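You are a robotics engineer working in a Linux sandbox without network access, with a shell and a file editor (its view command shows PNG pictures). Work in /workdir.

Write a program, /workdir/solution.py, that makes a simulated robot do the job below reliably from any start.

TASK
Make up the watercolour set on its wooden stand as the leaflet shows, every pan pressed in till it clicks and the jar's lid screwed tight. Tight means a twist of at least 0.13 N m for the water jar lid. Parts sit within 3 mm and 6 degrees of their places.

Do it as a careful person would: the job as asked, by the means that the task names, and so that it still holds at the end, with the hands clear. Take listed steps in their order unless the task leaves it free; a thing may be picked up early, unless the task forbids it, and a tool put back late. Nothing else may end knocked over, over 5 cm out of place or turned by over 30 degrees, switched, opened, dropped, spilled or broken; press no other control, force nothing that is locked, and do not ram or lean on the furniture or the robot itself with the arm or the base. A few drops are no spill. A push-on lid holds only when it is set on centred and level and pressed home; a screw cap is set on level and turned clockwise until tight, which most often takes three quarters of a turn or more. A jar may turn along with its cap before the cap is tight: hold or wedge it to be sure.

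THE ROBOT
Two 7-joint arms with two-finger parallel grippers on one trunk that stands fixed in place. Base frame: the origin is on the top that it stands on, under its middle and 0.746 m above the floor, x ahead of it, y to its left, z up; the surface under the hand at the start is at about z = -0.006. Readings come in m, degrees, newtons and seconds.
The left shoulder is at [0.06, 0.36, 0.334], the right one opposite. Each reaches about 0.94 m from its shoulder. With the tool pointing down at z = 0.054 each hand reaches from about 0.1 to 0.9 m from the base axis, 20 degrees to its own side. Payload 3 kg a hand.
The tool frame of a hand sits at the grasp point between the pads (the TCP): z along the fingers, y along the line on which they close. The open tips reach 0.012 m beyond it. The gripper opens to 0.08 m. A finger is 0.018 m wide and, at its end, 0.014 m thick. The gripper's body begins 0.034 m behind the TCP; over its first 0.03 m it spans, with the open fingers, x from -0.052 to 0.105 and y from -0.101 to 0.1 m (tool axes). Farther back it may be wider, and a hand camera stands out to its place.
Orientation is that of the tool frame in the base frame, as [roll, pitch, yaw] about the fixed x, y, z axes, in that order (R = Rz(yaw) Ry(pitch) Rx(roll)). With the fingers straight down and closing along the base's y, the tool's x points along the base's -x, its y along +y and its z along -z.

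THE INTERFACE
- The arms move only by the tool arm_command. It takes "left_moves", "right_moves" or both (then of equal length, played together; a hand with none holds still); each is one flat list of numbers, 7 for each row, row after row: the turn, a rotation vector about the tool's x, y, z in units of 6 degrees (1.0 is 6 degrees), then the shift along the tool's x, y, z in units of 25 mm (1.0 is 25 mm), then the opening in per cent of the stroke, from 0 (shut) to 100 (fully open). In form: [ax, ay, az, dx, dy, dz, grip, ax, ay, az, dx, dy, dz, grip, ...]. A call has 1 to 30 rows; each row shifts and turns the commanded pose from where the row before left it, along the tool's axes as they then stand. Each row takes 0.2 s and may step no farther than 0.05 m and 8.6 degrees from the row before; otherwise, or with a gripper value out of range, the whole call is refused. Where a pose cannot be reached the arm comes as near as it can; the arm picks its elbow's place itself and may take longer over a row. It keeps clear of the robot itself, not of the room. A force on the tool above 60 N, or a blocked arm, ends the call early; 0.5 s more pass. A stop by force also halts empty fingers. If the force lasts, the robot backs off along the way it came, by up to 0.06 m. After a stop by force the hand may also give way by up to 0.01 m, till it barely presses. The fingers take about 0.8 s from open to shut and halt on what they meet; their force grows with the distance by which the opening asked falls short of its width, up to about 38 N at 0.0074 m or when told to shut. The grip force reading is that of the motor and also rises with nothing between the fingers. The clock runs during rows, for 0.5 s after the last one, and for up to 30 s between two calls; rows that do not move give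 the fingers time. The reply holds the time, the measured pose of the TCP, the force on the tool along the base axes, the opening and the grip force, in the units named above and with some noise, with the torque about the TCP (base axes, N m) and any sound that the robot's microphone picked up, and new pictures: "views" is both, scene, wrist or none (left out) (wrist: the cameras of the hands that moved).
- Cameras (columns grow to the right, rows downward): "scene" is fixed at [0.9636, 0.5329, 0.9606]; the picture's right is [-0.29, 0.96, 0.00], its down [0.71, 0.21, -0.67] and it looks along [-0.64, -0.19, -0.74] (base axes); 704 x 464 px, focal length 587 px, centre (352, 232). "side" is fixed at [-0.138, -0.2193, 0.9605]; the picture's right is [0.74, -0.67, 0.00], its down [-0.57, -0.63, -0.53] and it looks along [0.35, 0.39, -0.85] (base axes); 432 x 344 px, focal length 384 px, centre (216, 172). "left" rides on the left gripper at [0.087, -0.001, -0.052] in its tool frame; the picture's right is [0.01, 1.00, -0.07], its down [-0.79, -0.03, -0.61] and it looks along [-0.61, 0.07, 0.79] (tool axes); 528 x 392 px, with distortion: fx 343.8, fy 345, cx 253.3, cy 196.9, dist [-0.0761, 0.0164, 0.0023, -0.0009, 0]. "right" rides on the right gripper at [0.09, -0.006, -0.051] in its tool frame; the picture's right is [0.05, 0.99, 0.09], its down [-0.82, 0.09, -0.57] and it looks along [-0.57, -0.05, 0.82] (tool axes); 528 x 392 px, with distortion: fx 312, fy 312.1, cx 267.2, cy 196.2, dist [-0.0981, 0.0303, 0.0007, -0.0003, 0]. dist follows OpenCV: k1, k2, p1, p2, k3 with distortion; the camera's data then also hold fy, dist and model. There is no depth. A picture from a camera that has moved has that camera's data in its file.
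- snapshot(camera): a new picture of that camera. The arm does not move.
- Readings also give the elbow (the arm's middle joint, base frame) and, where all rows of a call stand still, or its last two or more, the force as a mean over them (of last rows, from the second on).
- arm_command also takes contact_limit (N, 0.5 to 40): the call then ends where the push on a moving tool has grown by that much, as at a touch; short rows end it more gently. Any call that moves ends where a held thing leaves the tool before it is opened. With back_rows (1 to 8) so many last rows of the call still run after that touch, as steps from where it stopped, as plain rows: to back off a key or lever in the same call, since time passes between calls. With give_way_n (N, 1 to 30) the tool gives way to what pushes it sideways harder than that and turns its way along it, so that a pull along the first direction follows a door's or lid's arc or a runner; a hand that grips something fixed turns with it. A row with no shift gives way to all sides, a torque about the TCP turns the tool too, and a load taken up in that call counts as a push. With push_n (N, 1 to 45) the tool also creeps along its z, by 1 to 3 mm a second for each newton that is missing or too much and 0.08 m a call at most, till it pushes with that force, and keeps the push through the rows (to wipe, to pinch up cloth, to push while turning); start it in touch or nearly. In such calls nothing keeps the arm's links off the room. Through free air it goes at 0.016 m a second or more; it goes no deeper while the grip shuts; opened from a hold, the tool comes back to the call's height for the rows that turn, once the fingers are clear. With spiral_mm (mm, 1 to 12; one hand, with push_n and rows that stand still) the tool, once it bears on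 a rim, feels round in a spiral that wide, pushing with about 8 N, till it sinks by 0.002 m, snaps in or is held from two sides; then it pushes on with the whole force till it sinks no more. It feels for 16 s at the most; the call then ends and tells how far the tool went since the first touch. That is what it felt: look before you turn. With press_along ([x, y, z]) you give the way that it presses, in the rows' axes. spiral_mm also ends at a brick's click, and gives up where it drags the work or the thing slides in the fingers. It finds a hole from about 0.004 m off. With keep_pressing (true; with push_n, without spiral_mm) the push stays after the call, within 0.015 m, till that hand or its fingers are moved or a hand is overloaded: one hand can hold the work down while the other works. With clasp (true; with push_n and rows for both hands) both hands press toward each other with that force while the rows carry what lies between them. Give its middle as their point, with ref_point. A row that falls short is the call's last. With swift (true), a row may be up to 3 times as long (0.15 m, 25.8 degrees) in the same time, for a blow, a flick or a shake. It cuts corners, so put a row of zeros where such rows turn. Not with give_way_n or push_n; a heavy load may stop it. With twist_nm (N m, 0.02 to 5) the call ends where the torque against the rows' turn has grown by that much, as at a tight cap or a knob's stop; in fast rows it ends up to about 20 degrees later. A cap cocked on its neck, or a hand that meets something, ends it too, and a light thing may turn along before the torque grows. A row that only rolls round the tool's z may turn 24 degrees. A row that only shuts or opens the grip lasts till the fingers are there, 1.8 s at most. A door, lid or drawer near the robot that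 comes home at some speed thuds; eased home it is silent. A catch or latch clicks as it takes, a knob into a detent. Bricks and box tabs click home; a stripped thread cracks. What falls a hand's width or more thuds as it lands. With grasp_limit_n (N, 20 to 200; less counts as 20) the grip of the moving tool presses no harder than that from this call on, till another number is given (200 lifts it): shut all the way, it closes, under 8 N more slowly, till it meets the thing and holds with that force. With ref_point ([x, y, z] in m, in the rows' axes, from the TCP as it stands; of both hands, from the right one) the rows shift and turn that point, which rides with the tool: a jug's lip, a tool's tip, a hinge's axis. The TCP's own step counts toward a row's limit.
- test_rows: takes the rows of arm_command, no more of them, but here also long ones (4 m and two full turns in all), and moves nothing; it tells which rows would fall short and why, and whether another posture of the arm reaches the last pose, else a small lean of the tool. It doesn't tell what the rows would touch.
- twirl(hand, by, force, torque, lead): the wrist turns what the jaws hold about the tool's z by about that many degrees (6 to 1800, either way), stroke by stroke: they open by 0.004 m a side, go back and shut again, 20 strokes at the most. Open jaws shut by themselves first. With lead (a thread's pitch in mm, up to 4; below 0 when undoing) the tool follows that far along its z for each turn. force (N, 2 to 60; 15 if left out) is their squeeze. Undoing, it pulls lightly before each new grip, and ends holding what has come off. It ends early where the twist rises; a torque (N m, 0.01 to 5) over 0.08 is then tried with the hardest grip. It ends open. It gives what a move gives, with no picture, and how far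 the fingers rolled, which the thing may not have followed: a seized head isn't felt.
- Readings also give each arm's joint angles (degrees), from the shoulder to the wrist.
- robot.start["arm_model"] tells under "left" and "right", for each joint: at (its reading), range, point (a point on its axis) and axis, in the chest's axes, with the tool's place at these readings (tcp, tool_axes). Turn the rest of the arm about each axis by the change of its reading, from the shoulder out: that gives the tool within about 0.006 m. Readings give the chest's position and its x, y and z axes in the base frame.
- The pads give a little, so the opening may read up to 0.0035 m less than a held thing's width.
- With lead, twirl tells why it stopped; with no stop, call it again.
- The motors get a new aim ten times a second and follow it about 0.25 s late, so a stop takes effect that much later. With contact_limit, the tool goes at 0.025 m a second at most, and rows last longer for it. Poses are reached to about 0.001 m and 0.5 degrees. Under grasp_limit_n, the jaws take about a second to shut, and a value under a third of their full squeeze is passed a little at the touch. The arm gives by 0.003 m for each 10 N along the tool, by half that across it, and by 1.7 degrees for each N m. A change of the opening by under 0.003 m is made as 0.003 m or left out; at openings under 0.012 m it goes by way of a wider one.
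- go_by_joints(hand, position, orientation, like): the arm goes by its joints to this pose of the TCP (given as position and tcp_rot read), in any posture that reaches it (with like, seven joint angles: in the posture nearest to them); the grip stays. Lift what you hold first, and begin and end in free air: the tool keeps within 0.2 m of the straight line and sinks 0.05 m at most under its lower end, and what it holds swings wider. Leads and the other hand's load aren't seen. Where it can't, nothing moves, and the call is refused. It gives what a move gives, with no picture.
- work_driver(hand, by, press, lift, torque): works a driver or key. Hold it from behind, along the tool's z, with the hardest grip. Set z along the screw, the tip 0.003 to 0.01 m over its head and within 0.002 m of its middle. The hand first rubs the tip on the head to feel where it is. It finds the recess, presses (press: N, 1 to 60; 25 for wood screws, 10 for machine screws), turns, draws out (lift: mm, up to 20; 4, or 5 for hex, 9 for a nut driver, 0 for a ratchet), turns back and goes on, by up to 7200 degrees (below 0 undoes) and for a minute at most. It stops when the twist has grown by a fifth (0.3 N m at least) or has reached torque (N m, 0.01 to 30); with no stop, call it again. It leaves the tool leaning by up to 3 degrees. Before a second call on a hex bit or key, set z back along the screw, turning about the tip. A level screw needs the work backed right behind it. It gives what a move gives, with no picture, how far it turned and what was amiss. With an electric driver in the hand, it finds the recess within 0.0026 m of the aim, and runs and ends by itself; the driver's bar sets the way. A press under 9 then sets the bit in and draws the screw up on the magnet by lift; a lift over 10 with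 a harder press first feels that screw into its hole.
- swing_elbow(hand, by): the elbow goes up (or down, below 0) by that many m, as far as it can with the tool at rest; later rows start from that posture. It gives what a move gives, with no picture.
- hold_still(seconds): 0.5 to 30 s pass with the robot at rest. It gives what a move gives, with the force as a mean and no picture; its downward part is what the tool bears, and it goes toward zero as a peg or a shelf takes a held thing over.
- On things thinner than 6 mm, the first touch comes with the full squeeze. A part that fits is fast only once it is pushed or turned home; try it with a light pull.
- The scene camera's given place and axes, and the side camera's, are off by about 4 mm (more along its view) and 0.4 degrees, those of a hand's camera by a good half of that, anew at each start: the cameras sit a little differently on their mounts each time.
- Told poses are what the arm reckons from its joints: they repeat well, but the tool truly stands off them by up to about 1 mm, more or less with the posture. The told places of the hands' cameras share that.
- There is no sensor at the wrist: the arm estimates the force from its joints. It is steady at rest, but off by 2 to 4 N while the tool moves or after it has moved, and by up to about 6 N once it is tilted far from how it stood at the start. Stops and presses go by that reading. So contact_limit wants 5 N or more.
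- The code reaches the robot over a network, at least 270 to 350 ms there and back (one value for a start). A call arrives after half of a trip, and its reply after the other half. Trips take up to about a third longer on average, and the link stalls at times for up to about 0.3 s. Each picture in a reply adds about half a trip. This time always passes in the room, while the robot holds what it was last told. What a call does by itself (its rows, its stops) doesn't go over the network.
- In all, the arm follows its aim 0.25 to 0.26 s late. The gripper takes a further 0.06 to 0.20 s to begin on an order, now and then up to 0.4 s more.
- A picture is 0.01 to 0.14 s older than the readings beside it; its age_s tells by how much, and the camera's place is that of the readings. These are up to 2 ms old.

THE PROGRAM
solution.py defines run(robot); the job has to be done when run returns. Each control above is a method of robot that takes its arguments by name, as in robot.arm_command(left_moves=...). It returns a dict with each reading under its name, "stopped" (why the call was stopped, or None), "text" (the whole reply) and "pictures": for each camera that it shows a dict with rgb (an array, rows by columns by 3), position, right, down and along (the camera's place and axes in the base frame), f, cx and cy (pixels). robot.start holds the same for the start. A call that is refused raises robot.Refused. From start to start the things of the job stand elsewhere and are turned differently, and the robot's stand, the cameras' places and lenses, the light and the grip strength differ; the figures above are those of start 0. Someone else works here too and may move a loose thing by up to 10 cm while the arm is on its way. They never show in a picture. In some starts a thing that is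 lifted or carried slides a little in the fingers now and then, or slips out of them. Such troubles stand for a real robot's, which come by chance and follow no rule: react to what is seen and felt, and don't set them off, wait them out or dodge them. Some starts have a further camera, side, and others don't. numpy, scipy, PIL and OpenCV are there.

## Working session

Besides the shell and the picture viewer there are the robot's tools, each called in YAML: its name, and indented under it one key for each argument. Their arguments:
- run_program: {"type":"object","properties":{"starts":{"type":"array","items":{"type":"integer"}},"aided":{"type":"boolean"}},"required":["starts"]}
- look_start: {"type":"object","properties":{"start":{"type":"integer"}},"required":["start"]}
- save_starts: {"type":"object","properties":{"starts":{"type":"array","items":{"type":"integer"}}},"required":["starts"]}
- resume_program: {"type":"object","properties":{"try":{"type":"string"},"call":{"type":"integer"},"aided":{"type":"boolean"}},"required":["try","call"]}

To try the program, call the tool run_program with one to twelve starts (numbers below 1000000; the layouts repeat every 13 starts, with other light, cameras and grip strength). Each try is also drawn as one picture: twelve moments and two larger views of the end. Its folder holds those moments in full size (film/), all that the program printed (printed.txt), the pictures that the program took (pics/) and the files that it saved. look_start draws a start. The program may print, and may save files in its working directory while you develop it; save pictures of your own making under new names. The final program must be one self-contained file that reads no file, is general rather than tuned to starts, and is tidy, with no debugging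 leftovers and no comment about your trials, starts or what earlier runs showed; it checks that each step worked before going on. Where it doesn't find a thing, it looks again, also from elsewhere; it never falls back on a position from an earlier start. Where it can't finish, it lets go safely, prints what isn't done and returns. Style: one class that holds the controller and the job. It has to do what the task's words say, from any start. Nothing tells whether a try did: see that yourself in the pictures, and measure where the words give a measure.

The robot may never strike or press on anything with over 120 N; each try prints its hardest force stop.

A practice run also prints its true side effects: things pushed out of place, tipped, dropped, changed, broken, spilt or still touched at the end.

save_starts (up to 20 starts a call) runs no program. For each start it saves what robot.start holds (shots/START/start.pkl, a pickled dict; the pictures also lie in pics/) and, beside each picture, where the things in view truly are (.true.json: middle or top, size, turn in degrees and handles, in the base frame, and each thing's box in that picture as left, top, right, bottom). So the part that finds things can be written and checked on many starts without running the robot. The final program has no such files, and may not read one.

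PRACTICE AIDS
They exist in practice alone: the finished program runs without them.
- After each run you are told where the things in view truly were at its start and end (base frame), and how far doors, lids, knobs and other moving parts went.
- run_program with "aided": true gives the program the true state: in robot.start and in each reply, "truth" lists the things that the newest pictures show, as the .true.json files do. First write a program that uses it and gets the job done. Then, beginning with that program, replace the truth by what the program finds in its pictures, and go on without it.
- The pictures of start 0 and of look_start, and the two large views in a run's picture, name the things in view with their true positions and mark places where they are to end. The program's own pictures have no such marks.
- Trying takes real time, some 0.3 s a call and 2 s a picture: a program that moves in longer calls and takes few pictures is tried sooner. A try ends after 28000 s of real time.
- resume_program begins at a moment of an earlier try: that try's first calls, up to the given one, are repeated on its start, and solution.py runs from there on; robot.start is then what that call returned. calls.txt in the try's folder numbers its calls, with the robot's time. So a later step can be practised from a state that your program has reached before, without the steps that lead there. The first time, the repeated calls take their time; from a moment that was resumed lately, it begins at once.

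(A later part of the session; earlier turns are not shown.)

```bash
cd /workdir && cat src/60*
```

```text
    # ------------------------------------------------------------ looking

    def view(self, target, distance, sides=SIDES, headings=range(0, 360, 30), leans=(12, 0, 28, -15, 45, 65)):
        """A picture of the target from the handiest pose with a free line of sight, or None; earlier leans are preferred."""
        poses = np.array([viewing(target, distance, heading, lean) for lean in leans for heading in headings])
        around = target + spots((-25, 0, 25), (-25, 0, 25), 15)
        costs = np.repeat(0.4 * np.arange(len(leans)), len(headings))
        costs += [20 * hidden(around, (pose @ LENS)[:3, 3], self.fixtures()).mean() for pose in poses]
        costs += crowding(clearance(apply(poses, gripper_points(STROKE)), 0, self.fixtures() + self.low_things()), 15, 40)
        options = []
        for side in sides:
            efforts, starts = self.best_postures(side, poses[:, None])
            options += [(cost + 1.5 * (side != self.side), side, start) for cost, start in zip(costs + efforts, starts) if cost < 20]
        for _, side, posture in sorted(options, key=lambda option: option[0])[:4]:
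            try:
                self.use(side)
                self.travel(posture)
            except RuntimeError:
                continue
            self.opening[side] = STROKE
            return self.take_picture()
        log('NO VIEW', target, distance, len(options))  #D
        return None

    def survey(self):
        """Raises both hands and takes pictures of the table from high above."""
        for self.side in SIDES:
            self.glide(shift(z=max(400 - self.tool()[Z, 3], 0)) @ self.tool(), pace=40)
        self.use('left')
        pictures = [self.view(np.array([x, y * sign, 0]), 460 / np.cos(np.radians(32 - lean)), [side], [heading * sign], [lean])
                    for side, sign in SIDES.items() for x, y, heading, lean in SURVEY]
        return [picture for picture in pictures if picture]

    def look_around(self, middle, distance):
        """Yields pictures of the table, first of the middle and then ever farther from it."""
        middle, places = middle * [1, 1, 0], spots(range(100, 501, 200), range(-540, 541, 180), 0)
        if self.backdrop:
            places = apply(self.home, spots(range(-480, 601, 180), (-230, -30, 170), -self.home[Z, 3]))
        for target in [middle, *sorted(places, key=lambda place: norm(place - middle))]:
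            picture = self.view(target, distance)
            if picture:
                yield picture

    def discover(self, finder, pictures, name):
        """What the finder makes of the pictures, with more of them taken for as long as it finds nothing."""
        more = self.look_around(np.array([350.0, 0, 0]), 520)
        while (found := finder(pictures[-8:])) is None:
            new = list(islice(more, 3))
            require(new, f'the {name} is not to be seen')
            pictures += new
        return found

    def calibrate(self, pictures, height_spread, size_spread):
        """Fits the stand's pose and size together with how the hand cameras sit, and finds their colour casts."""
        def mount(values, side):
            return self.mount[side] @ to_pose(values[7:13] if side == 'left' else values[13:19])

        def place(values, picture):
            arm_error = shift(*values[19:].reshape(-1, 3)[[other is picture for other in pictures]][0])
            eye = arm_error @ picture.told @ mount(values, picture.side)
            return moved(inv(eye) @ self.stand @ to_pose(values) @ scaling(self.size + values[6]), STAND_EDGES)

        spread = [5, 5, height_spread, 0, 0, 2, size_spread] + [2, 2, 4, 0.25, 0.25, 0.25] * 2 + [0.4] * 3 * len(pictures)
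        fit = fit_edges(pictures, place, spread, (8, 4, 3, 2), self.things()[1:])
        require(fit.quality > SURE, 'the stand cannot be measured')
        self.stand, self.size = self.stand @ to_pose(fit.values), self.size + fit.values[6]
        self.table = self.stand[Z, 3] - BOARD_HEIGHT * self.size
        self.mount = {side: mount(fit.values, side) for side in SIDES}
        for picture in pictures:
            picture.eye = picture.told @ self.mount[picture.side]
        bare = apply(self.stand, rectangle(shift(z=-BOARD_HEIGHT), *np.add(BOARD, 70), 10)[:, POINT])
        for side in SIDES:
            greys = np.vstack([np.ones((0, 3))] + [colours_at(p, bare) + 1 for p in pictures if p.side == side])
            if len(greys):
                self.cast[side] = np.median(greys / greys.mean(1, keepdims=True), 0) / TABLE_TINT
        log('calib', fit.quality, self.stand[:3, 3], heading_of(self.stand), str(round(self.size, 4)), np.abs(fit.values[19:]).max(), *[to_vector(m) for m in self.mount.values()], *self.cast.values())  #D

    def feel_stand(self):
        """The height of the stand's top, felt with the shut fingers upright on a bare spot."""
        try:
            self.work = self.hover_over([self.stand @ shift(45, 25)], [0], 0)
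        except RuntimeError:
            return self.stand[Z, 3]
        self.glide(backed(self.work, 7))
        self.glide(backed(self.work, -7), pace=1, contact_limit=6)
        height = apply(self.tool(), gripper_points(0))[:, Z].min()
        log('felt', height, self.stand[Z, 3])  #D
        self.withdraw()
        return height if abs(height - self.stand[Z, 3]) < 6 else self.stand[Z, 3]

    def measure_stand(self, side):
        """Calibrates a hand's camera on the stand from close by."""
        pictures = []
        outward = heading_of(shift(*self.stand[:3, 3] - SHOULDER[:3, 3] * [1, -SIDES[side], 1]), 3)
        for x, distance, swing, lean in ((0, 260, 0, 25), (-50, 190, 80, 0), (50, 190, -80, 0)):
            headings = outward + swing + np.array([0, -20, 20])
            picture = self.view((self.stand @ shift(x, -25))[:3, 3], distance, [side], headings, (lean, 12, 35, 50))
            if picture:
                before = self.stand
                self.track_stand([picture], 3)
                pictures = pictures * bool(norm(to_vector(inv(before) @ self.stand)) < 10) + [picture]
        if pictures:
            self.calibrate(pictures, 3, 0.005)
            self.stand[Z, 3] = self.feel_stand()
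            self.calibrate(pictures, 0.1, 0.001)

    def track_stand(self, pictures, height_spread=0.4):
        """Brings the stand's pose up to date with pictures, the first with the wider view, and levels them by it."""
        for picture in pictures:
            picture.eye = picture.told @ self.mount[picture.side]
        edges, spread, solids = moved(scaling(self.size), STAND_EDGES), (3, 3, height_spread, 0.4, 0.4, 1), self.things()[1:]
        fit = fit_pose(pictures, edges, self.stand, spread, solids)
        log('  stand', fit.quality, fit.count, fit.values)  #D
        if fit.quality < SURE:
            angles = heading_of(self.stand) + np.arange(-45, 46, 1.5)
            peaks = scan(pictures[0], edges[::2], shift(*self.stand[:3, 3]), (140, 140), 2, angles, 4)
            fit = max([fit] + [fit_pose(pictures, edges, pose, spread) for _, pose in peaks], key=lambda fit: fit.quality * fit.count)
            log('  STAND AGAIN', fit.quality, fit.count, to_vector(inv(self.stand) @ fit.pose))  #D
        eye = inv(fit.pose) @ pictures[0].eye
        pivot = shift(*eye[:3, 3] - eye[:3, Z] * eye[Z, 3] / eye[Z, Z])
        self.note_stand(shift(*(fit.pose @ pivot)[:3, 3]) @ turn(Z, heading_of(fit.pose)) @ inv(pivot))
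        for picture in pictures:
            picture.eye = self.stand @ inv(fit.pose) @ picture.eye

    def note_stand(self, pose):
        """Takes this for the stand's pose; the parts on it go along."""
        for part in self.parts:
            if self.on_stand(part.pose):
                part.pose = pose @ inv(self.stand) @ part.pose
        self.stand = pose

    def on_stand(self, pose):
        return all(np.abs((inv(self.stand) @ pose)[:2, 3]) < np.multiply(BOARD, self.size / 2))

    def colours(self, picture, points, solids=()):
        return colours_at(picture, points, solids) / self.cast[picture.side]

    def read_leaflet(self):
        """Lists the parts in the order of the leaflet's steps, each with the seat that its plan gives it."""
        plan = self.easel @ PLAN
        wells = PAN_WELLS[0] + PAN_WELLS[1]
        for distance, swing in ((240, 0), (240, 25), (240, -25), (310, 0)):
            headings = heading_of(self.easel, Y) + swing + np.array([0, -12, 12])
            picture = self.view(plan[:3, 3], distance, SIDES, headings, (-10, -20, 0, 10))
            if not picture:
                continue
            fit = fit_pose([picture], PLAN_EDGES, plan, (8, 8, 5, 1, 1, 1))
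            pans, pan_misfit = self.read_colours(picture, fit.pose, wells, spots((-4, 0, 4), (-9, 0, 9), 0), PRINTED)
            sticks, stick_misfit = self.read_colours(picture, fit.pose, NOTCHES, spots(range(-40, 41, 8), [0], 0), STICKS)
            log('leaflet', fit.quality, fit.values, pans, pan_misfit, sticks, stick_misfit)  #D
            if fit.quality > SURE and max(pan_misfit, stick_misfit) < LIKE:
                break
        else:
            raise RuntimeError('the leaflet cannot be read')

        def add(step, model, colour, place, floor=-WELL_DEPTH):
            kinds = [resized(kind, self.size) for kind in [model] + FALLEN if kind.name == model.name]
            seat = shift(*np.multiply(place, self.size), floor * self.size + kinds[0].half[Z])
            likely = self.stand @ (shift(-320) if model.name == 'pan' else shift(290, -100))
            self.parts.append(Record(name=f'{colour} {model.name}', step=step, model=model, kinds=kinds, kind=kinds[0],
                                     colour=colour, seat=seat, pose=likely, found=False, seated=False, bedded=False,
                                     cocked=False, fast=model.name not in ('pan', 'lid'), tries=0, mirages=[]))

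        for index in PAN_ORDER:
            add(index // 6, PALE_PAN if pans[index] in ('white', 'pink') else PAN, pans[index], wells[index])
        add(2, ERASER, 'pale pink', ERASER_WELL)
        for well in DISH_WELLS:
            add(2, DISH, 'white', well)
        add(2, JAR, 'light blue', JAR_WELL)
        add(3, LID, 'black', JAR_WELL, LID_FLOOR)
        for colour, notch in zip(sticks, NOTCHES):  # they lie loose, so they come after all work that may jog the stand
            add(3, STICKS[colour], colour, notch, NOTCH_FLOOR)

    def read_colours(self, picture, plan, places, patch, names):
        """Which of the colours the plan shows at each of the places, and the worst misfit."""
        costs = []
        for place in places:
            beside = spots(patch[:, X], np.multiply((-1, 1), patch[:, Y].max() + 13), 0)
            paint, wood = (self.colours(picture, apply(plan @ shift(*place), points)) for points in (patch, beside))
            light = np.median(np.append(wood.mean(1), 100)) / 100
            costs.append([min(misfit(paint / max(light, 0.05), PRINTED[name], 1, 0.2), 1e3) for name in names])
        rows, columns = linear_sum_assignment(costs)
        return [list(names)[column] for column in columns], np.array(costs)[rows, columns].max()

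    def misfits(self, parts, kind, picture, pose, solids):
        """How unlike each of the parts' paint the picture is at that pose, going by the light on the floor around it."""
        ring = rectangle(shift(z=-kind.half[Z]), *2 * kind.half[:2] + 24, 8)[:, POINT]
        light = max(np.median(np.append(self.colours(picture, apply(pose, ring)).max(1), 130)) / 130, 0.2) ** 0.7
        paint = self.colours(picture, apply(pose, kind.paint), solids)
        return np.array([misfit(paint, COLOURS[kind.colour or part.colour], light, 0.35) for part in parts])

    def strays(self, kind, picture):
        """Yields poses at which the picture shows something like the kind, lying on whatever is beneath it."""
        eye, ground = picture.eye[:3, 3], self.things() + self.supports
        floors = self.table + np.arange(34, -0.1, -0.5)
        known = [part.pose[:3, 3] + part.kind.half * UP - eye for part in self.parts if part.found and part.kind.name == kind.name]
        for pose in sightings(picture, kind, self.table + 14, 60 if kind.name == 'pan' else 15):
            ray = pose[:3, 3] + kind.half * UP - eye
            feet = eye + np.outer((floors + 2 * kind.half[Z] - eye[Z]) / ray[Z], ray) - 2 * kind.half * UP
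            pose[:3, 3] = feet[np.argmax(np.r_[distances(feet[:-1], ground).min(1) <= 0, True])] + kind.half * UP
            if all(norm(np.cross(ray, top)) / norm(ray) > (13 if kind.fallen else 7) for top in known):
                yield pose

    def oddness(self, part, pose):
        """The cost of supposing a lost part far from where it was lost, on another part or at the robot's feet."""
        way = norm(pose[:2, 3] - part.pose[:2, 3])
        on_other = any(overlap(other.kind, other.pose, pose) for other in self.parts if other.found)
        at_feet = distances(pose[:3, 3] * [1, 1, 0], PLATES + self.fixtures()).min() < 8
        return np.interp(way, (15, 40, 120, 320), (-3, 0, 0, 5)) + 3 * on_other + 5 * at_feet + tilt_of(pose) / 10

    def leads(self, parts, pictures, anywhere):
        """What may be one of the parts, which are of one model: fits to the pictures with a cost for each part.

        They are looked for upright on the floor that they start on or, with anywhere, lying anyhow on anything.
        """
        picture, upright, fixtures = pictures[0], parts[0].kinds[0], self.fixtures()
        eye, solids = picture.eye[:3, 3], fixtures + self.things()
        if anywhere:
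            guesses = [(upright, self.stand @ part.seat) for part in parts]
            guesses += [(kind, pose) for kind in parts[0].kinds for pose in self.strays(kind, picture)]
        else:
            count = 3 * sum(part.kind.name == upright.name for part in self.parts) + 8
            guesses = [(upright, pose) for pose in sightings(picture, upright, self.table + upright.floor, count)]
        found = []
        for kind, pose in guesses:
            if distances(pose[:3, 3], solids).min() < -4 or self.misfits(parts, kind, picture, pose, ()).min() > 3 * LIKE:
                continue
            near = norm(pose[:3, 3] - eye) < 360
            if near or kind.long:
                fit = locate([picture], kind, pose, solids, 10 * anywhere)
            else:
                fit = fit_pose([picture], kind.contour, pose, (3, 3, 2, 0, 0, 4), solids)
            fit.pose[:3, 3] = eye + (fit.pose[:3, 3] - eye) * (pose[Z, 3] - eye[Z]) / (fit.pose[Z, 3] - eye[Z])
            if fit.quality > SURE and len(pictures) > 1:
                fit = locate(pictures, kind, fit.pose, solids, 10)
            if fit.quality > SURE and fit.shown > 0.45:
                fit.kind, fit.near, misfits = kind, near, self.misfits(parts, kind, picture, fit.pose, fixtures)
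                doubt = 25 * (1 - fit.quality) + 10 * (1 - fit.shown) + 3 * kind.fallen + anywhere * self.oddness(parts[0], fit.pose)
                doubt += 3 * sum(norm(place - fit.pose[:2, 3]) < 10 for place in parts[0].mirages)
                fit.costs = np.where(misfits < LIKE, misfits + doubt, np.inf)
                found += [fit] * bool(np.isfinite(fit.costs).any())
        return found

    def close_ups(self, target, distance, twice):
        """Pictures of the target; a second one is from another side."""
        first = self.view(target, distance)
        second = first and twice and self.view(target, distance, SIDES, heading_of(first.tool) + np.arange(-120, 121, 30))
        return [picture for picture in (first, second) if picture]

    def follow_up(self, parts, pictures, limit, anywhere):
        """Takes close looks at what the pictures suggest, and shares out what costs under the limit among the parts."""
        def straying(fit):
            """The cost of lying away from the other pans, which all start on one tray."""
            pans = seen + [part for part in self.parts if part.found and part.kind.name == 'pan']
            way = norm(fit.pose[:2, 3] - np.median([pan.pose[:2, 3] for pan in pans], 0))
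            return np.clip(way / 10 - 18, 0, 12) if kind.name == 'pan' and not self.supports else 0

        kind = parts[0].kinds[0]
        leads = sorted((lead for picture in pictures for lead in self.leads(parts, [picture], anywhere)),
                       key=lambda lead: lead.costs.min())
        seen, chosen, best = [], {}, np.full(len(parts), limit)
        for _ in range(6):
            leads = [lead for lead in leads if (lead.costs < best - 2).any()]
            if not leads:
                break
            first = target = leads[0].pose[:3, 3]
            places = np.array([lead.pose[:3, 3] for lead in leads[:2 * len(parts) - 1]])
            for _ in range(2):
                target = places[norm(places - target, axis=1) < 130].mean(0)
            close = self.close_ups(target, 205 + 4 * len(parts) + kind.half[X] / 2, anywhere)
            leads = [lead for lead in leads if norm(lead.pose[:3, 3] - first) > 15]
            for new in self.leads(parts, close, anywhere) if close else []:
                if new.near and all(new.costs.min() < old.costs.min() for old in seen if overlap(kind, old.pose, new.pose)):
                    seen = [old for old in seen if not overlap(kind, old.pose, new.pose)] + [new]
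            costs = np.minimum([fit.costs + straying(fit) for fit in seen] + [np.full(len(parts), limit)] * len(parts), 100).T
            best = costs[linear_sum_assignment(costs)]
            chosen = {i: seen[k] for i, k in zip(*linear_sum_assignment(costs)) if k < len(seen)}
            settled = [fit.pose for fit in seen if fit.shown > 0.9 and fit.costs.min() < 10]
            leads = [lead for lead in leads if not any(overlap(kind, pose, lead.pose) for pose in settled)]
        for i, fit in chosen.items():
            parts[i].kind, parts[i].pose, parts[i].found = fit.kind, fit.pose, True
            log('found', parts[i].name, fit.pose[:3, 3], round(heading_of(fit.pose)), 'q', fit.quality, fit.shown, 'cost', fit.costs[i], np.sort(fit.costs)[:2], 'FALLEN' * fit.kind.fallen, fit.kind.half, tilt_of(fit.pose))  #D

    def search(self, parts, pictures):
        """Finds parts of one model in the pictures or, failing that, in more and more of them."""
        def missing():
            return [part for part in parts if not part.found]

        for limit in (14.0, 22.0):
            if missing():
                self.follow_up(missing(), pictures, limit, False)
        more, pictures = self.look_around(min(parts, key=lambda part: part.found).pose[:3, 3], 300), list(pictures)
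        for count, limit in ((5, 11.0), (100, 14.0), (0, 16.0)):
            if missing():
                self.follow_up(missing(), pictures, limit, True)
            some = islice(more, count)
            while missing() and (picture := next(some, None)):
                pictures.append(picture)
                self.follow_up(missing(), [picture], limit, True)
        for part in missing():
            part.tries, part.mirages = part.tries + TRIES // 2, []
            raise RuntimeError(f'the {part.name} is not to be seen')

    def support_of(self, parts, margin):
        """The frame in the middle of the top of what the parts lie on, and that as a solid."""
        middle = np.median([part.pose[:3, 3] for part in parts], 0)
        poses = sorted((part.pose for part in parts), key=lambda pose: norm(pose[:3, 3] - middle))
        frame = shift(*poses[0][:2, 3], self.table + parts[0].kind.floor) @ turn(Z, heading_of(poses[0]))
        places = apply(inv(frame), [pose[:3, 3] for pose in poses])[:, :2]
        places = places[norm(places, axis=1) < 160]
        frame = frame @ shift(*(places.min(0) + places.max(0)) / 2)
        return frame, solid(frame @ shift(z=-20), (*np.ptp(places, axis=0) / 2 + margin, 20))

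    def fence_off(self):
        """Notes the leaflet and all that lies behind it as out of bounds."""
        size, self.home = norm(self.easel[:3, X]), self.stand.copy()
        rear = (inv(self.home) @ self.easel)[Y, 3] + EASEL_DEPTH
        self.backdrop = [solid(self.easel @ SHEET @ scaling(1 / size) @ shift(z=-40), (*np.multiply(SHEET_SIZE, size / 2) + 4, 40)),
                         solid(self.home @ shift(y=rear + 1000), (2000, 1000, TALL))]

    def take_stock(self):
        """Finds the stand, the leaflet and all the parts."""
        pictures = self.survey()
        self.stand, self.size = self.discover(find_stand, pictures, 'stand')
        self.calibrate(pictures, 5, 0.02)
        self.easel = self.discover(lambda some: find_easel(some, self.stand, self.table), pictures, 'leaflet')
        self.fence_off()
        log('easel', (inv(self.stand) @ self.easel)[:3, 3], heading_of(inv(self.stand) @ self.easel), norm(self.easel[:3, X]))  #D
        for side in (self.side, OTHER[self.side]):
            self.measure_stand(side)
        self.read_leaflet()
        for picture in pictures:
            picture.eye = picture.told @ self.mount[picture.side]
        for model in (PENCIL, WASH_BRUSH, ROUND_BRUSH, JAR, DISH, ERASER, LID, PAN, PALE_PAN):
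            self.search([part for part in self.parts if part.model is model], pictures)
        tray, tray_solid = self.support_of([part for part in self.parts if part.kind.name == 'pan'], (35, 35))
        rack, rack_solid = self.support_of([part for part in self.parts if part.kind.long], (55, 20))
        self.supports = [tray_solid, rack_solid]
        self.rails = [solid(rack @ shift(x * self.size, z=-15), (5, 65, 20)) for x in (-50, 50)]
        self.bare_spots = [np.r_[part.pose[:2, 3], self.table] for part in self.parts if not part.kind.floor] + [tray[:3, 3]]
```

```bash
cd /workdir && sed -n 700p runs/038_start231/log.txt | cut -c150-600; cat t7.py; python t7.py 038_start231 468 470 475 477; cat src/30*
```

```text
the force on the tool changed by as much as was asked; the commanded pose now lies on the row's line, as far along as the tool got", 'heard': 'snap'}
from dev import *
import sys
r=sys.argv[1];j=job(r);P={p.n:p for p in load(r,j.mount)}
ims=[]
for n in map(int,sys.argv[2:]):
    im=(255*(P[n].rgb[...,::-1]/255)**.8).astype(np.uint8).copy();cv2.putText(im,str(n),(5,20),0,.6,(0,255,0),2);ims.append(im)
sheet(ims,3 if len(ims)!=4 else 2)
# ---------------------------------------------------------------- pictures and edge models

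# An edge model has one row for each sample: its point, the edge's direction, the normal of the face that shows it,
# the direction of its brighter side (or zeros), and how far a round shaft's outline lies beside the point.
POINT, TANGENT, FACING, BRIGHT, BULGE = slice(0, 3), slice(3, 6), slice(6, 9), slice(9, 12), slice(12, 13)
ANY, UP, DOWN, INWARD, OUTWARD = (0, 0, 0), (0, 0, 1), (0, 0, -1), (-1, 0, 0), (1, 0, 0)


def edge(start, end, count, bright=ANY, facing=UP, bulge=0.0):
    way = np.subtract(end, start)
    shares = 0.06 + 0.88 * (np.arange(count) + 0.5) / count
    return np.array([np.r_[start + share * way, way / norm(way), facing, bright, bulge] for share in shares])


def moved(pose, edges):
    """The edge model in another frame; the pose may also scale it."""
    size = norm(pose[:3, X])
    directions = edges[:, 3:12].reshape(-1, 3, 3) @ pose[:3, :3].T / size
    return np.c_[apply(pose, edges[:, POINT]), directions.reshape(-1, 9), edges[:, BULGE] * size]


def rectangle(pose, length, width, spacing, bright=ANY, facing=UP):
    """A rectangle's edges in the pose's xy plane."""
    return moved(pose, np.vstack([
        moved(turn(Z, angle), edge((a / 2, -b / 2, 0), (a / 2, b / 2, 0), int(b / spacing) + 1, bright, facing))
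        for angle, a, b in ((0, length, width), (90, width, length), (180, length, width), (270, width, length))]))


def circle(pose, radius, count, bright=ANY, facing=UP):
    sample = edge((radius, -1, 0), (radius, 1, 0), 1, bright, facing)
    return np.vstack([moved(pose @ turn(Z, 360 * i / count), sample) for i in range(count)])


def posts(length, width, low, high, count):
    """The upright edges of a box, once for each face that shows them."""
    return np.vstack([edge((x * length / 2, y * width / 2, low), (x * length / 2, y * width / 2, high), count, ANY, facing)
                      for x in (-1, 1) for y in (-1, 1) for facing in ((x, 0, 0), (0, y, 0))])


def shaft(height, profile, spacing):
    """The outline of a round shaft along x, with a profile of (x, radius) pairs."""
    xs, radii = np.transpose(profile)
    return np.vstack([edge((x - 1, 0, height), (x + 1, 0, height), 1, ANY, ANY, sign * np.interp(x, xs, radii))
                      for x in np.arange(xs[0] + 2, xs[-1], spacing) for sign in (-1, 1)])


def scaling(size):
    return np.diag([size, size, size, 1.0])


def box_corners(low, high):
    return np.array([(x, y, z) for x in (low[X], high[X]) for y in (low[Y], high[Y]) for z in (low[Z], high[Z])], float)


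def make_picture(data, side, tool, opening, mount):
    """A hand camera's picture with its pose (eye) and a mask of what the fingers leave free."""
    told = shift(*np.multiply(data['position'], 1000))
    told[:3, :3] = Rotation.from_matrix(np.transpose([data['right'], data['down'], data['along']])).as_matrix()
    rgb = np.asarray(data['rgb'], np.float32)
    picture = Record(rgb=rgb, side=side, tool=tool, told=told, eye=told @ mount, free=np.zeros(rgb.shape[:2], np.uint8),
                     focal=np.array([data['f'], data.get('fy', data['f'])]), centre=np.array([data['cx'], data['cy']]),
                     dist=data.get('dist', np.zeros(5)))
    picture.free[3:-3, 3:-3] = 1
    inner = opening / 2
    for sign in (-1, 1):
        knuckle = box_corners((-10, inner, -10), (10, inner + 15, -8))
        for end in (box_corners((-9, inner, 0), (9, inner + 14, 12)), box_corners((-11, inner, -40), (11, inner + 28, -34))):
            cover(picture, apply(tool, np.vstack([knuckle, end]) * [1, sign, 1]))
    return picture


def to_pixels(picture, points):
    """Pixels of points given in the camera's frame; those far outside its view come out negative."""
    depth = np.maximum(points[..., Z], 1e-3)
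    x, y = points[..., X] / depth, points[..., Y] / depth
    k1, k2, p1, p2, k3 = picture.dist
    r = np.minimum(x * x + y * y, 2.5)
    grow = 1 + r * (k1 + r * (k2 + r * k3))
    bent = np.stack([x * grow + 2 * p1 * x * y + p2 * (r + 2 * x * x), y * grow + p1 * (r + 2 * y * y) + 2 * p2 * x * y], -1)
    return np.where(r[..., None] < 2.5, picture.centre + picture.focal * bent, -1000)


def project(picture, points):
    return to_pixels(picture, apply(inv(picture.eye), points))


def lookup(image, pixels, how=cv2.INTER_LINEAR):
    """The image's values at pixels (n, 2) or (n, m, 2); zero outside it."""
    pixels = np.asarray(pixels, np.float32)
    values = cv2.remap(image, pixels.reshape(len(pixels), -1, 2), None, how)
    return values.reshape(pixels.shape[:-1] + image.shape[2:])


def is_free(picture, pixels):
    return lookup(picture.free, pixels, cv2.INTER_NEAREST) > 0


def cover(picture, points):
    """Marks the hull of the points as hiding what lies behind it."""
    pixels = project(picture, points)
    pixels = pixels[pixels[:, 0] > -1000]
    if len(pixels):
        hull = cv2.convexHull(np.round(pixels).astype(np.int32))
        cv2.fillConvexPoly(picture.free, hull, 0)
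        cv2.polylines(picture.free, [hull], True, 0, 5)


def hidden(points, eye, solids):
    """Which of the points the solids hide from an eye."""
    if not len(solids) or not len(points):
        return np.zeros(len(points), bool)
    shares = np.linspace(0.1, 0.93, 28)[:, None, None] ** 2
    return (distances(points + shares * (eye - points), solids) < 0.5).any((0, 2))


def in_view(picture, edges, solids=()):
    """The samples of a model, given in the camera's frame, as they show: points, pixels, normals, visibility."""
    beside = np.cross(edges[:, TANGENT], edges[:, POINT])
    points = edges[:, POINT] + edges[:, BULGE] * beside / norm(beside, axis=1, keepdims=True)
    pixels = to_pixels(picture, points)
    along = to_pixels(picture, points + 0.1 * edges[:, TANGENT]) - pixels
    normals = along[:, ::-1] * [1, -1] / np.maximum(norm(along, axis=1, keepdims=True), 1e-9)
    facing = (edges[:, FACING] * points).sum(1) <= -0.25 * norm(points, axis=1) * norm(edges[:, FACING], axis=1)
    shown = facing & is_free(picture, pixels)
    shown[shown] = ~hidden(apply(picture.eye, points[shown]), picture.eye[:3, 3], solids)
    return Record(points=points, bulge=points - edges[:, POINT], pixels=pixels, normals=normals, facing=facing, shown=shown)


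def match_edges(picture, edges, reach, solids):
    """Finds for each sample the best edge within reach pixels across it."""
    view = in_view(picture, edges, solids)
    steps = np.arange(-reach - 3, reach + 3.01, 1 / 3)
    across = view.pixels[:, None] + steps[:, None] * view.normals[:, None]
    along = view.normals[:, None, ::-1] * [-1, 1]
    profile = np.mean([lookup(picture.rgb, across + offset * along) for offset in range(-2, 3)], 0)
    slope = 3 * gaussian_filter1d(profile, 2, axis=1, order=1)
    strength = norm(slope, axis=2) * np.sqrt(130 / (profile.mean(2) + 20))
    brighter = ((to_pixels(picture, view.points + 0.1 * edges[:, BRIGHT]) - view.pixels) * view.normals).sum(1)
    peaks = (strength >= np.roll(strength, 1, 1)) & (strength >= np.roll(strength, -1, 1)) & (np.abs(steps) <= reach)
    peaks &= (slope.sum(2) * np.sign(brighter)[:, None] >= 0) & is_free(picture, across)
    merit = peaks * np.sqrt(strength) * np.exp(-0.5 * (steps / reach) ** 2)
    rows, best = np.arange(len(edges)), merit.argmax(1).clip(1, len(steps) - 2)
    before, top, after = (strength[rows, best + i] for i in (-1, 0, 1))
    offset = steps[best] + ((before - after) / np.minimum(before - 2 * top + after, -1e-6)).clip(-1, 1) / 6
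    view.found = view.pixels + offset[:, None] * view.normals
    view.evidence = view.shown[:, None] * peaks * np.clip((strength - 3) / 6, 0, 1)
    view.weights = view.evidence[rows, best]
    return view


def vote(evidence, slopes):
    """The change of parameters that puts most samples on an edge, from the evidence across each and its slopes."""
    random = np.random.default_rng(0)
    draws = 1.3 * random.normal(size=(6000, slopes.shape[1]))
    fine = 1 / np.maximum(np.sqrt((slopes ** 2).mean(0)), 1.5)
    for blur in (4, 2.5, 2):
        smooth = gaussian_filter1d(evidence, blur, axis=1) * blur * 2.5
        columns = np.rint(3 * draws @ slopes.T + evidence.shape[1] // 2).astype(int).clip(0, evidence.shape[1] - 1)
        scores = smooth[np.arange(len(slopes)), columns].sum(1) - 0.005 * len(slopes) * (draws ** 2).sum(1)
        best = draws[np.argsort(-scores)[:60]]
        draws = np.vstack([best, np.repeat(best, 25, 0) + 0.7 * fine * random.normal(size=(1500, len(fine)))])
    return best[0]


def fit_edges(pictures, place, spread, reaches, solids=(), voting=False):
    """Fits parameters, each starting at zero and known to within its spread, so that a model meets the edges.

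    place(parameters, picture) gives the model in that camera's frame. Edges are looked for within each of the reaches
    in turn; with voting, the first one is searched as a whole. The result holds the parameters, the share of the shown
    samples that lie on an edge (quality), and the number and the share of the samples that show.
    """
    spread = np.asarray(spread, float)
    values = np.zeros(len(spread))

    def misses(values):
        parts = []
        for picture, view in zip(pictures, views):
            points = place(values * spread, picture)[:, POINT] + view.bulge
            parts.append(((to_pixels(picture, points) - view.found) * view.normals).sum(1))
        return np.concatenate(parts)[shown]

    for reach in reaches:
        views = [match_edges(picture, place(values * spread, picture), reach, solids) for picture in pictures]
        shown = np.concatenate([view.shown for view in views])
        if not shown.any():
            return Record(values=0 * spread, count=0, shown=0.0, quality=0.0)
        weights = np.concatenate([view.weights for view in views])[shown]
        start = misses(values)
        slopes = np.transpose([(misses(values + 1e-3 * unit) - start) / 1e-3 for unit in np.eye(len(values))])
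        if voting:
            values, voting = vote(np.vstack([view.evidence for view in views])[shown], slopes), False
            continue
        change = np.zeros(len(values))
        for tolerance in np.geomspace(reach, max(reach / 6, 0.4), 5):
            trust = weights / (1 + ((start + slopes @ change) / tolerance) ** 2) / 0.6 ** 2
            change = -np.linalg.solve((slopes.T * trust) @ slopes + np.eye(len(values)), (slopes.T * trust) @ start + values)
        values = values + change
    leeway = np.maximum(170 / np.concatenate([view.points[:, Z] for view in views])[shown], 1)
    return Record(values=values * spread, count=shown.sum(), shown=shown.sum() / sum(view.facing.sum() for view in views),
                  quality=np.mean(weights * (np.abs(misses(values)) < leeway)))


def plane_view(picture, plane, half, step):
    """The picture laid flat on a plane, half (x, y) around its origin: the colours, and where they are valid."""
    xs, ys = (np.arange(-int(extent / step), int(extent / step) + 1) * step for extent in half)
    grid = np.stack([*np.meshgrid(xs, ys), np.zeros((len(ys), len(xs)))], -1)
    pixels = project(picture, grid @ plane[:3, :3].T + plane[:3, 3])
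    return lookup(picture.rgb, pixels), is_free(picture, pixels)


def scan(picture, outline, plane, half, step, angles, count):
    """The poses on a plane at which a flat outline fits the picture's edges best, as (score, pose) pairs."""
    margin = int(norm(outline[:, :2], axis=1).max() / step) + 2
    colours, valid = plane_view(picture, plane, np.add(half, margin * step), step)
    colours = cv2.GaussianBlur(np.sqrt(colours + 20), (0, 0), 0.8)
    across, down = (cv2.Sobel(colours, -1, i, 1 - i, scale=1 / 8) for i in (1, 0))
    energy = (across ** 2 + down ** 2).sum(2) + 0.25 ** 2
    valid = cv2.erode(valid.astype(np.uint8), np.ones((5, 5), np.uint8))
    straight, slanted = valid * (across ** 2 - down ** 2).sum(2) / energy, valid * 2 * (across * down).sum(2) / energy
    maps = [(-np.cos(twice) * straight - np.sin(twice) * slanted).astype(np.float32)
            for twice in np.arange(24) * np.pi / 12]
    rows, columns = np.subtract(valid.shape, 2 * margin)
    best, best_angle = np.zeros((2, rows, columns), np.float32)
    for angle in angles:
        score = np.zeros_like(best)
        for x, y, _, tx, ty in moved(turn(Z, angle), outline)[:, :5]:
            row, column = margin + round(y / step), margin + round(x / step)
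            score += maps[round(np.arctan2(ty, tx) / np.pi * 24) % 24][row:row + rows, column:column + columns]
        best_angle[score > best] = angle
        best = np.maximum(best, score)
    peaks = np.argwhere((best == cv2.dilate(best, np.ones((7, 7), np.uint8))) & (best > 0.25 * len(outline)))
    return [(best[row, column] / len(outline),
             plane @ shift((column - columns // 2) * step, (row - rows // 2) * step) @ turn(Z, float(best_angle[row, column])))
            for row, column in sorted(peaks, key=lambda peak: -best[tuple(peak)])[:count]]


def colours_at(picture, points, solids=()):
    """The colours at those of the points that show."""
    pixels = project(picture, points)
    return lookup(picture.rgb, pixels)[is_free(picture, pixels) & ~hidden(points, picture.eye[:3, 3], solids)]
```

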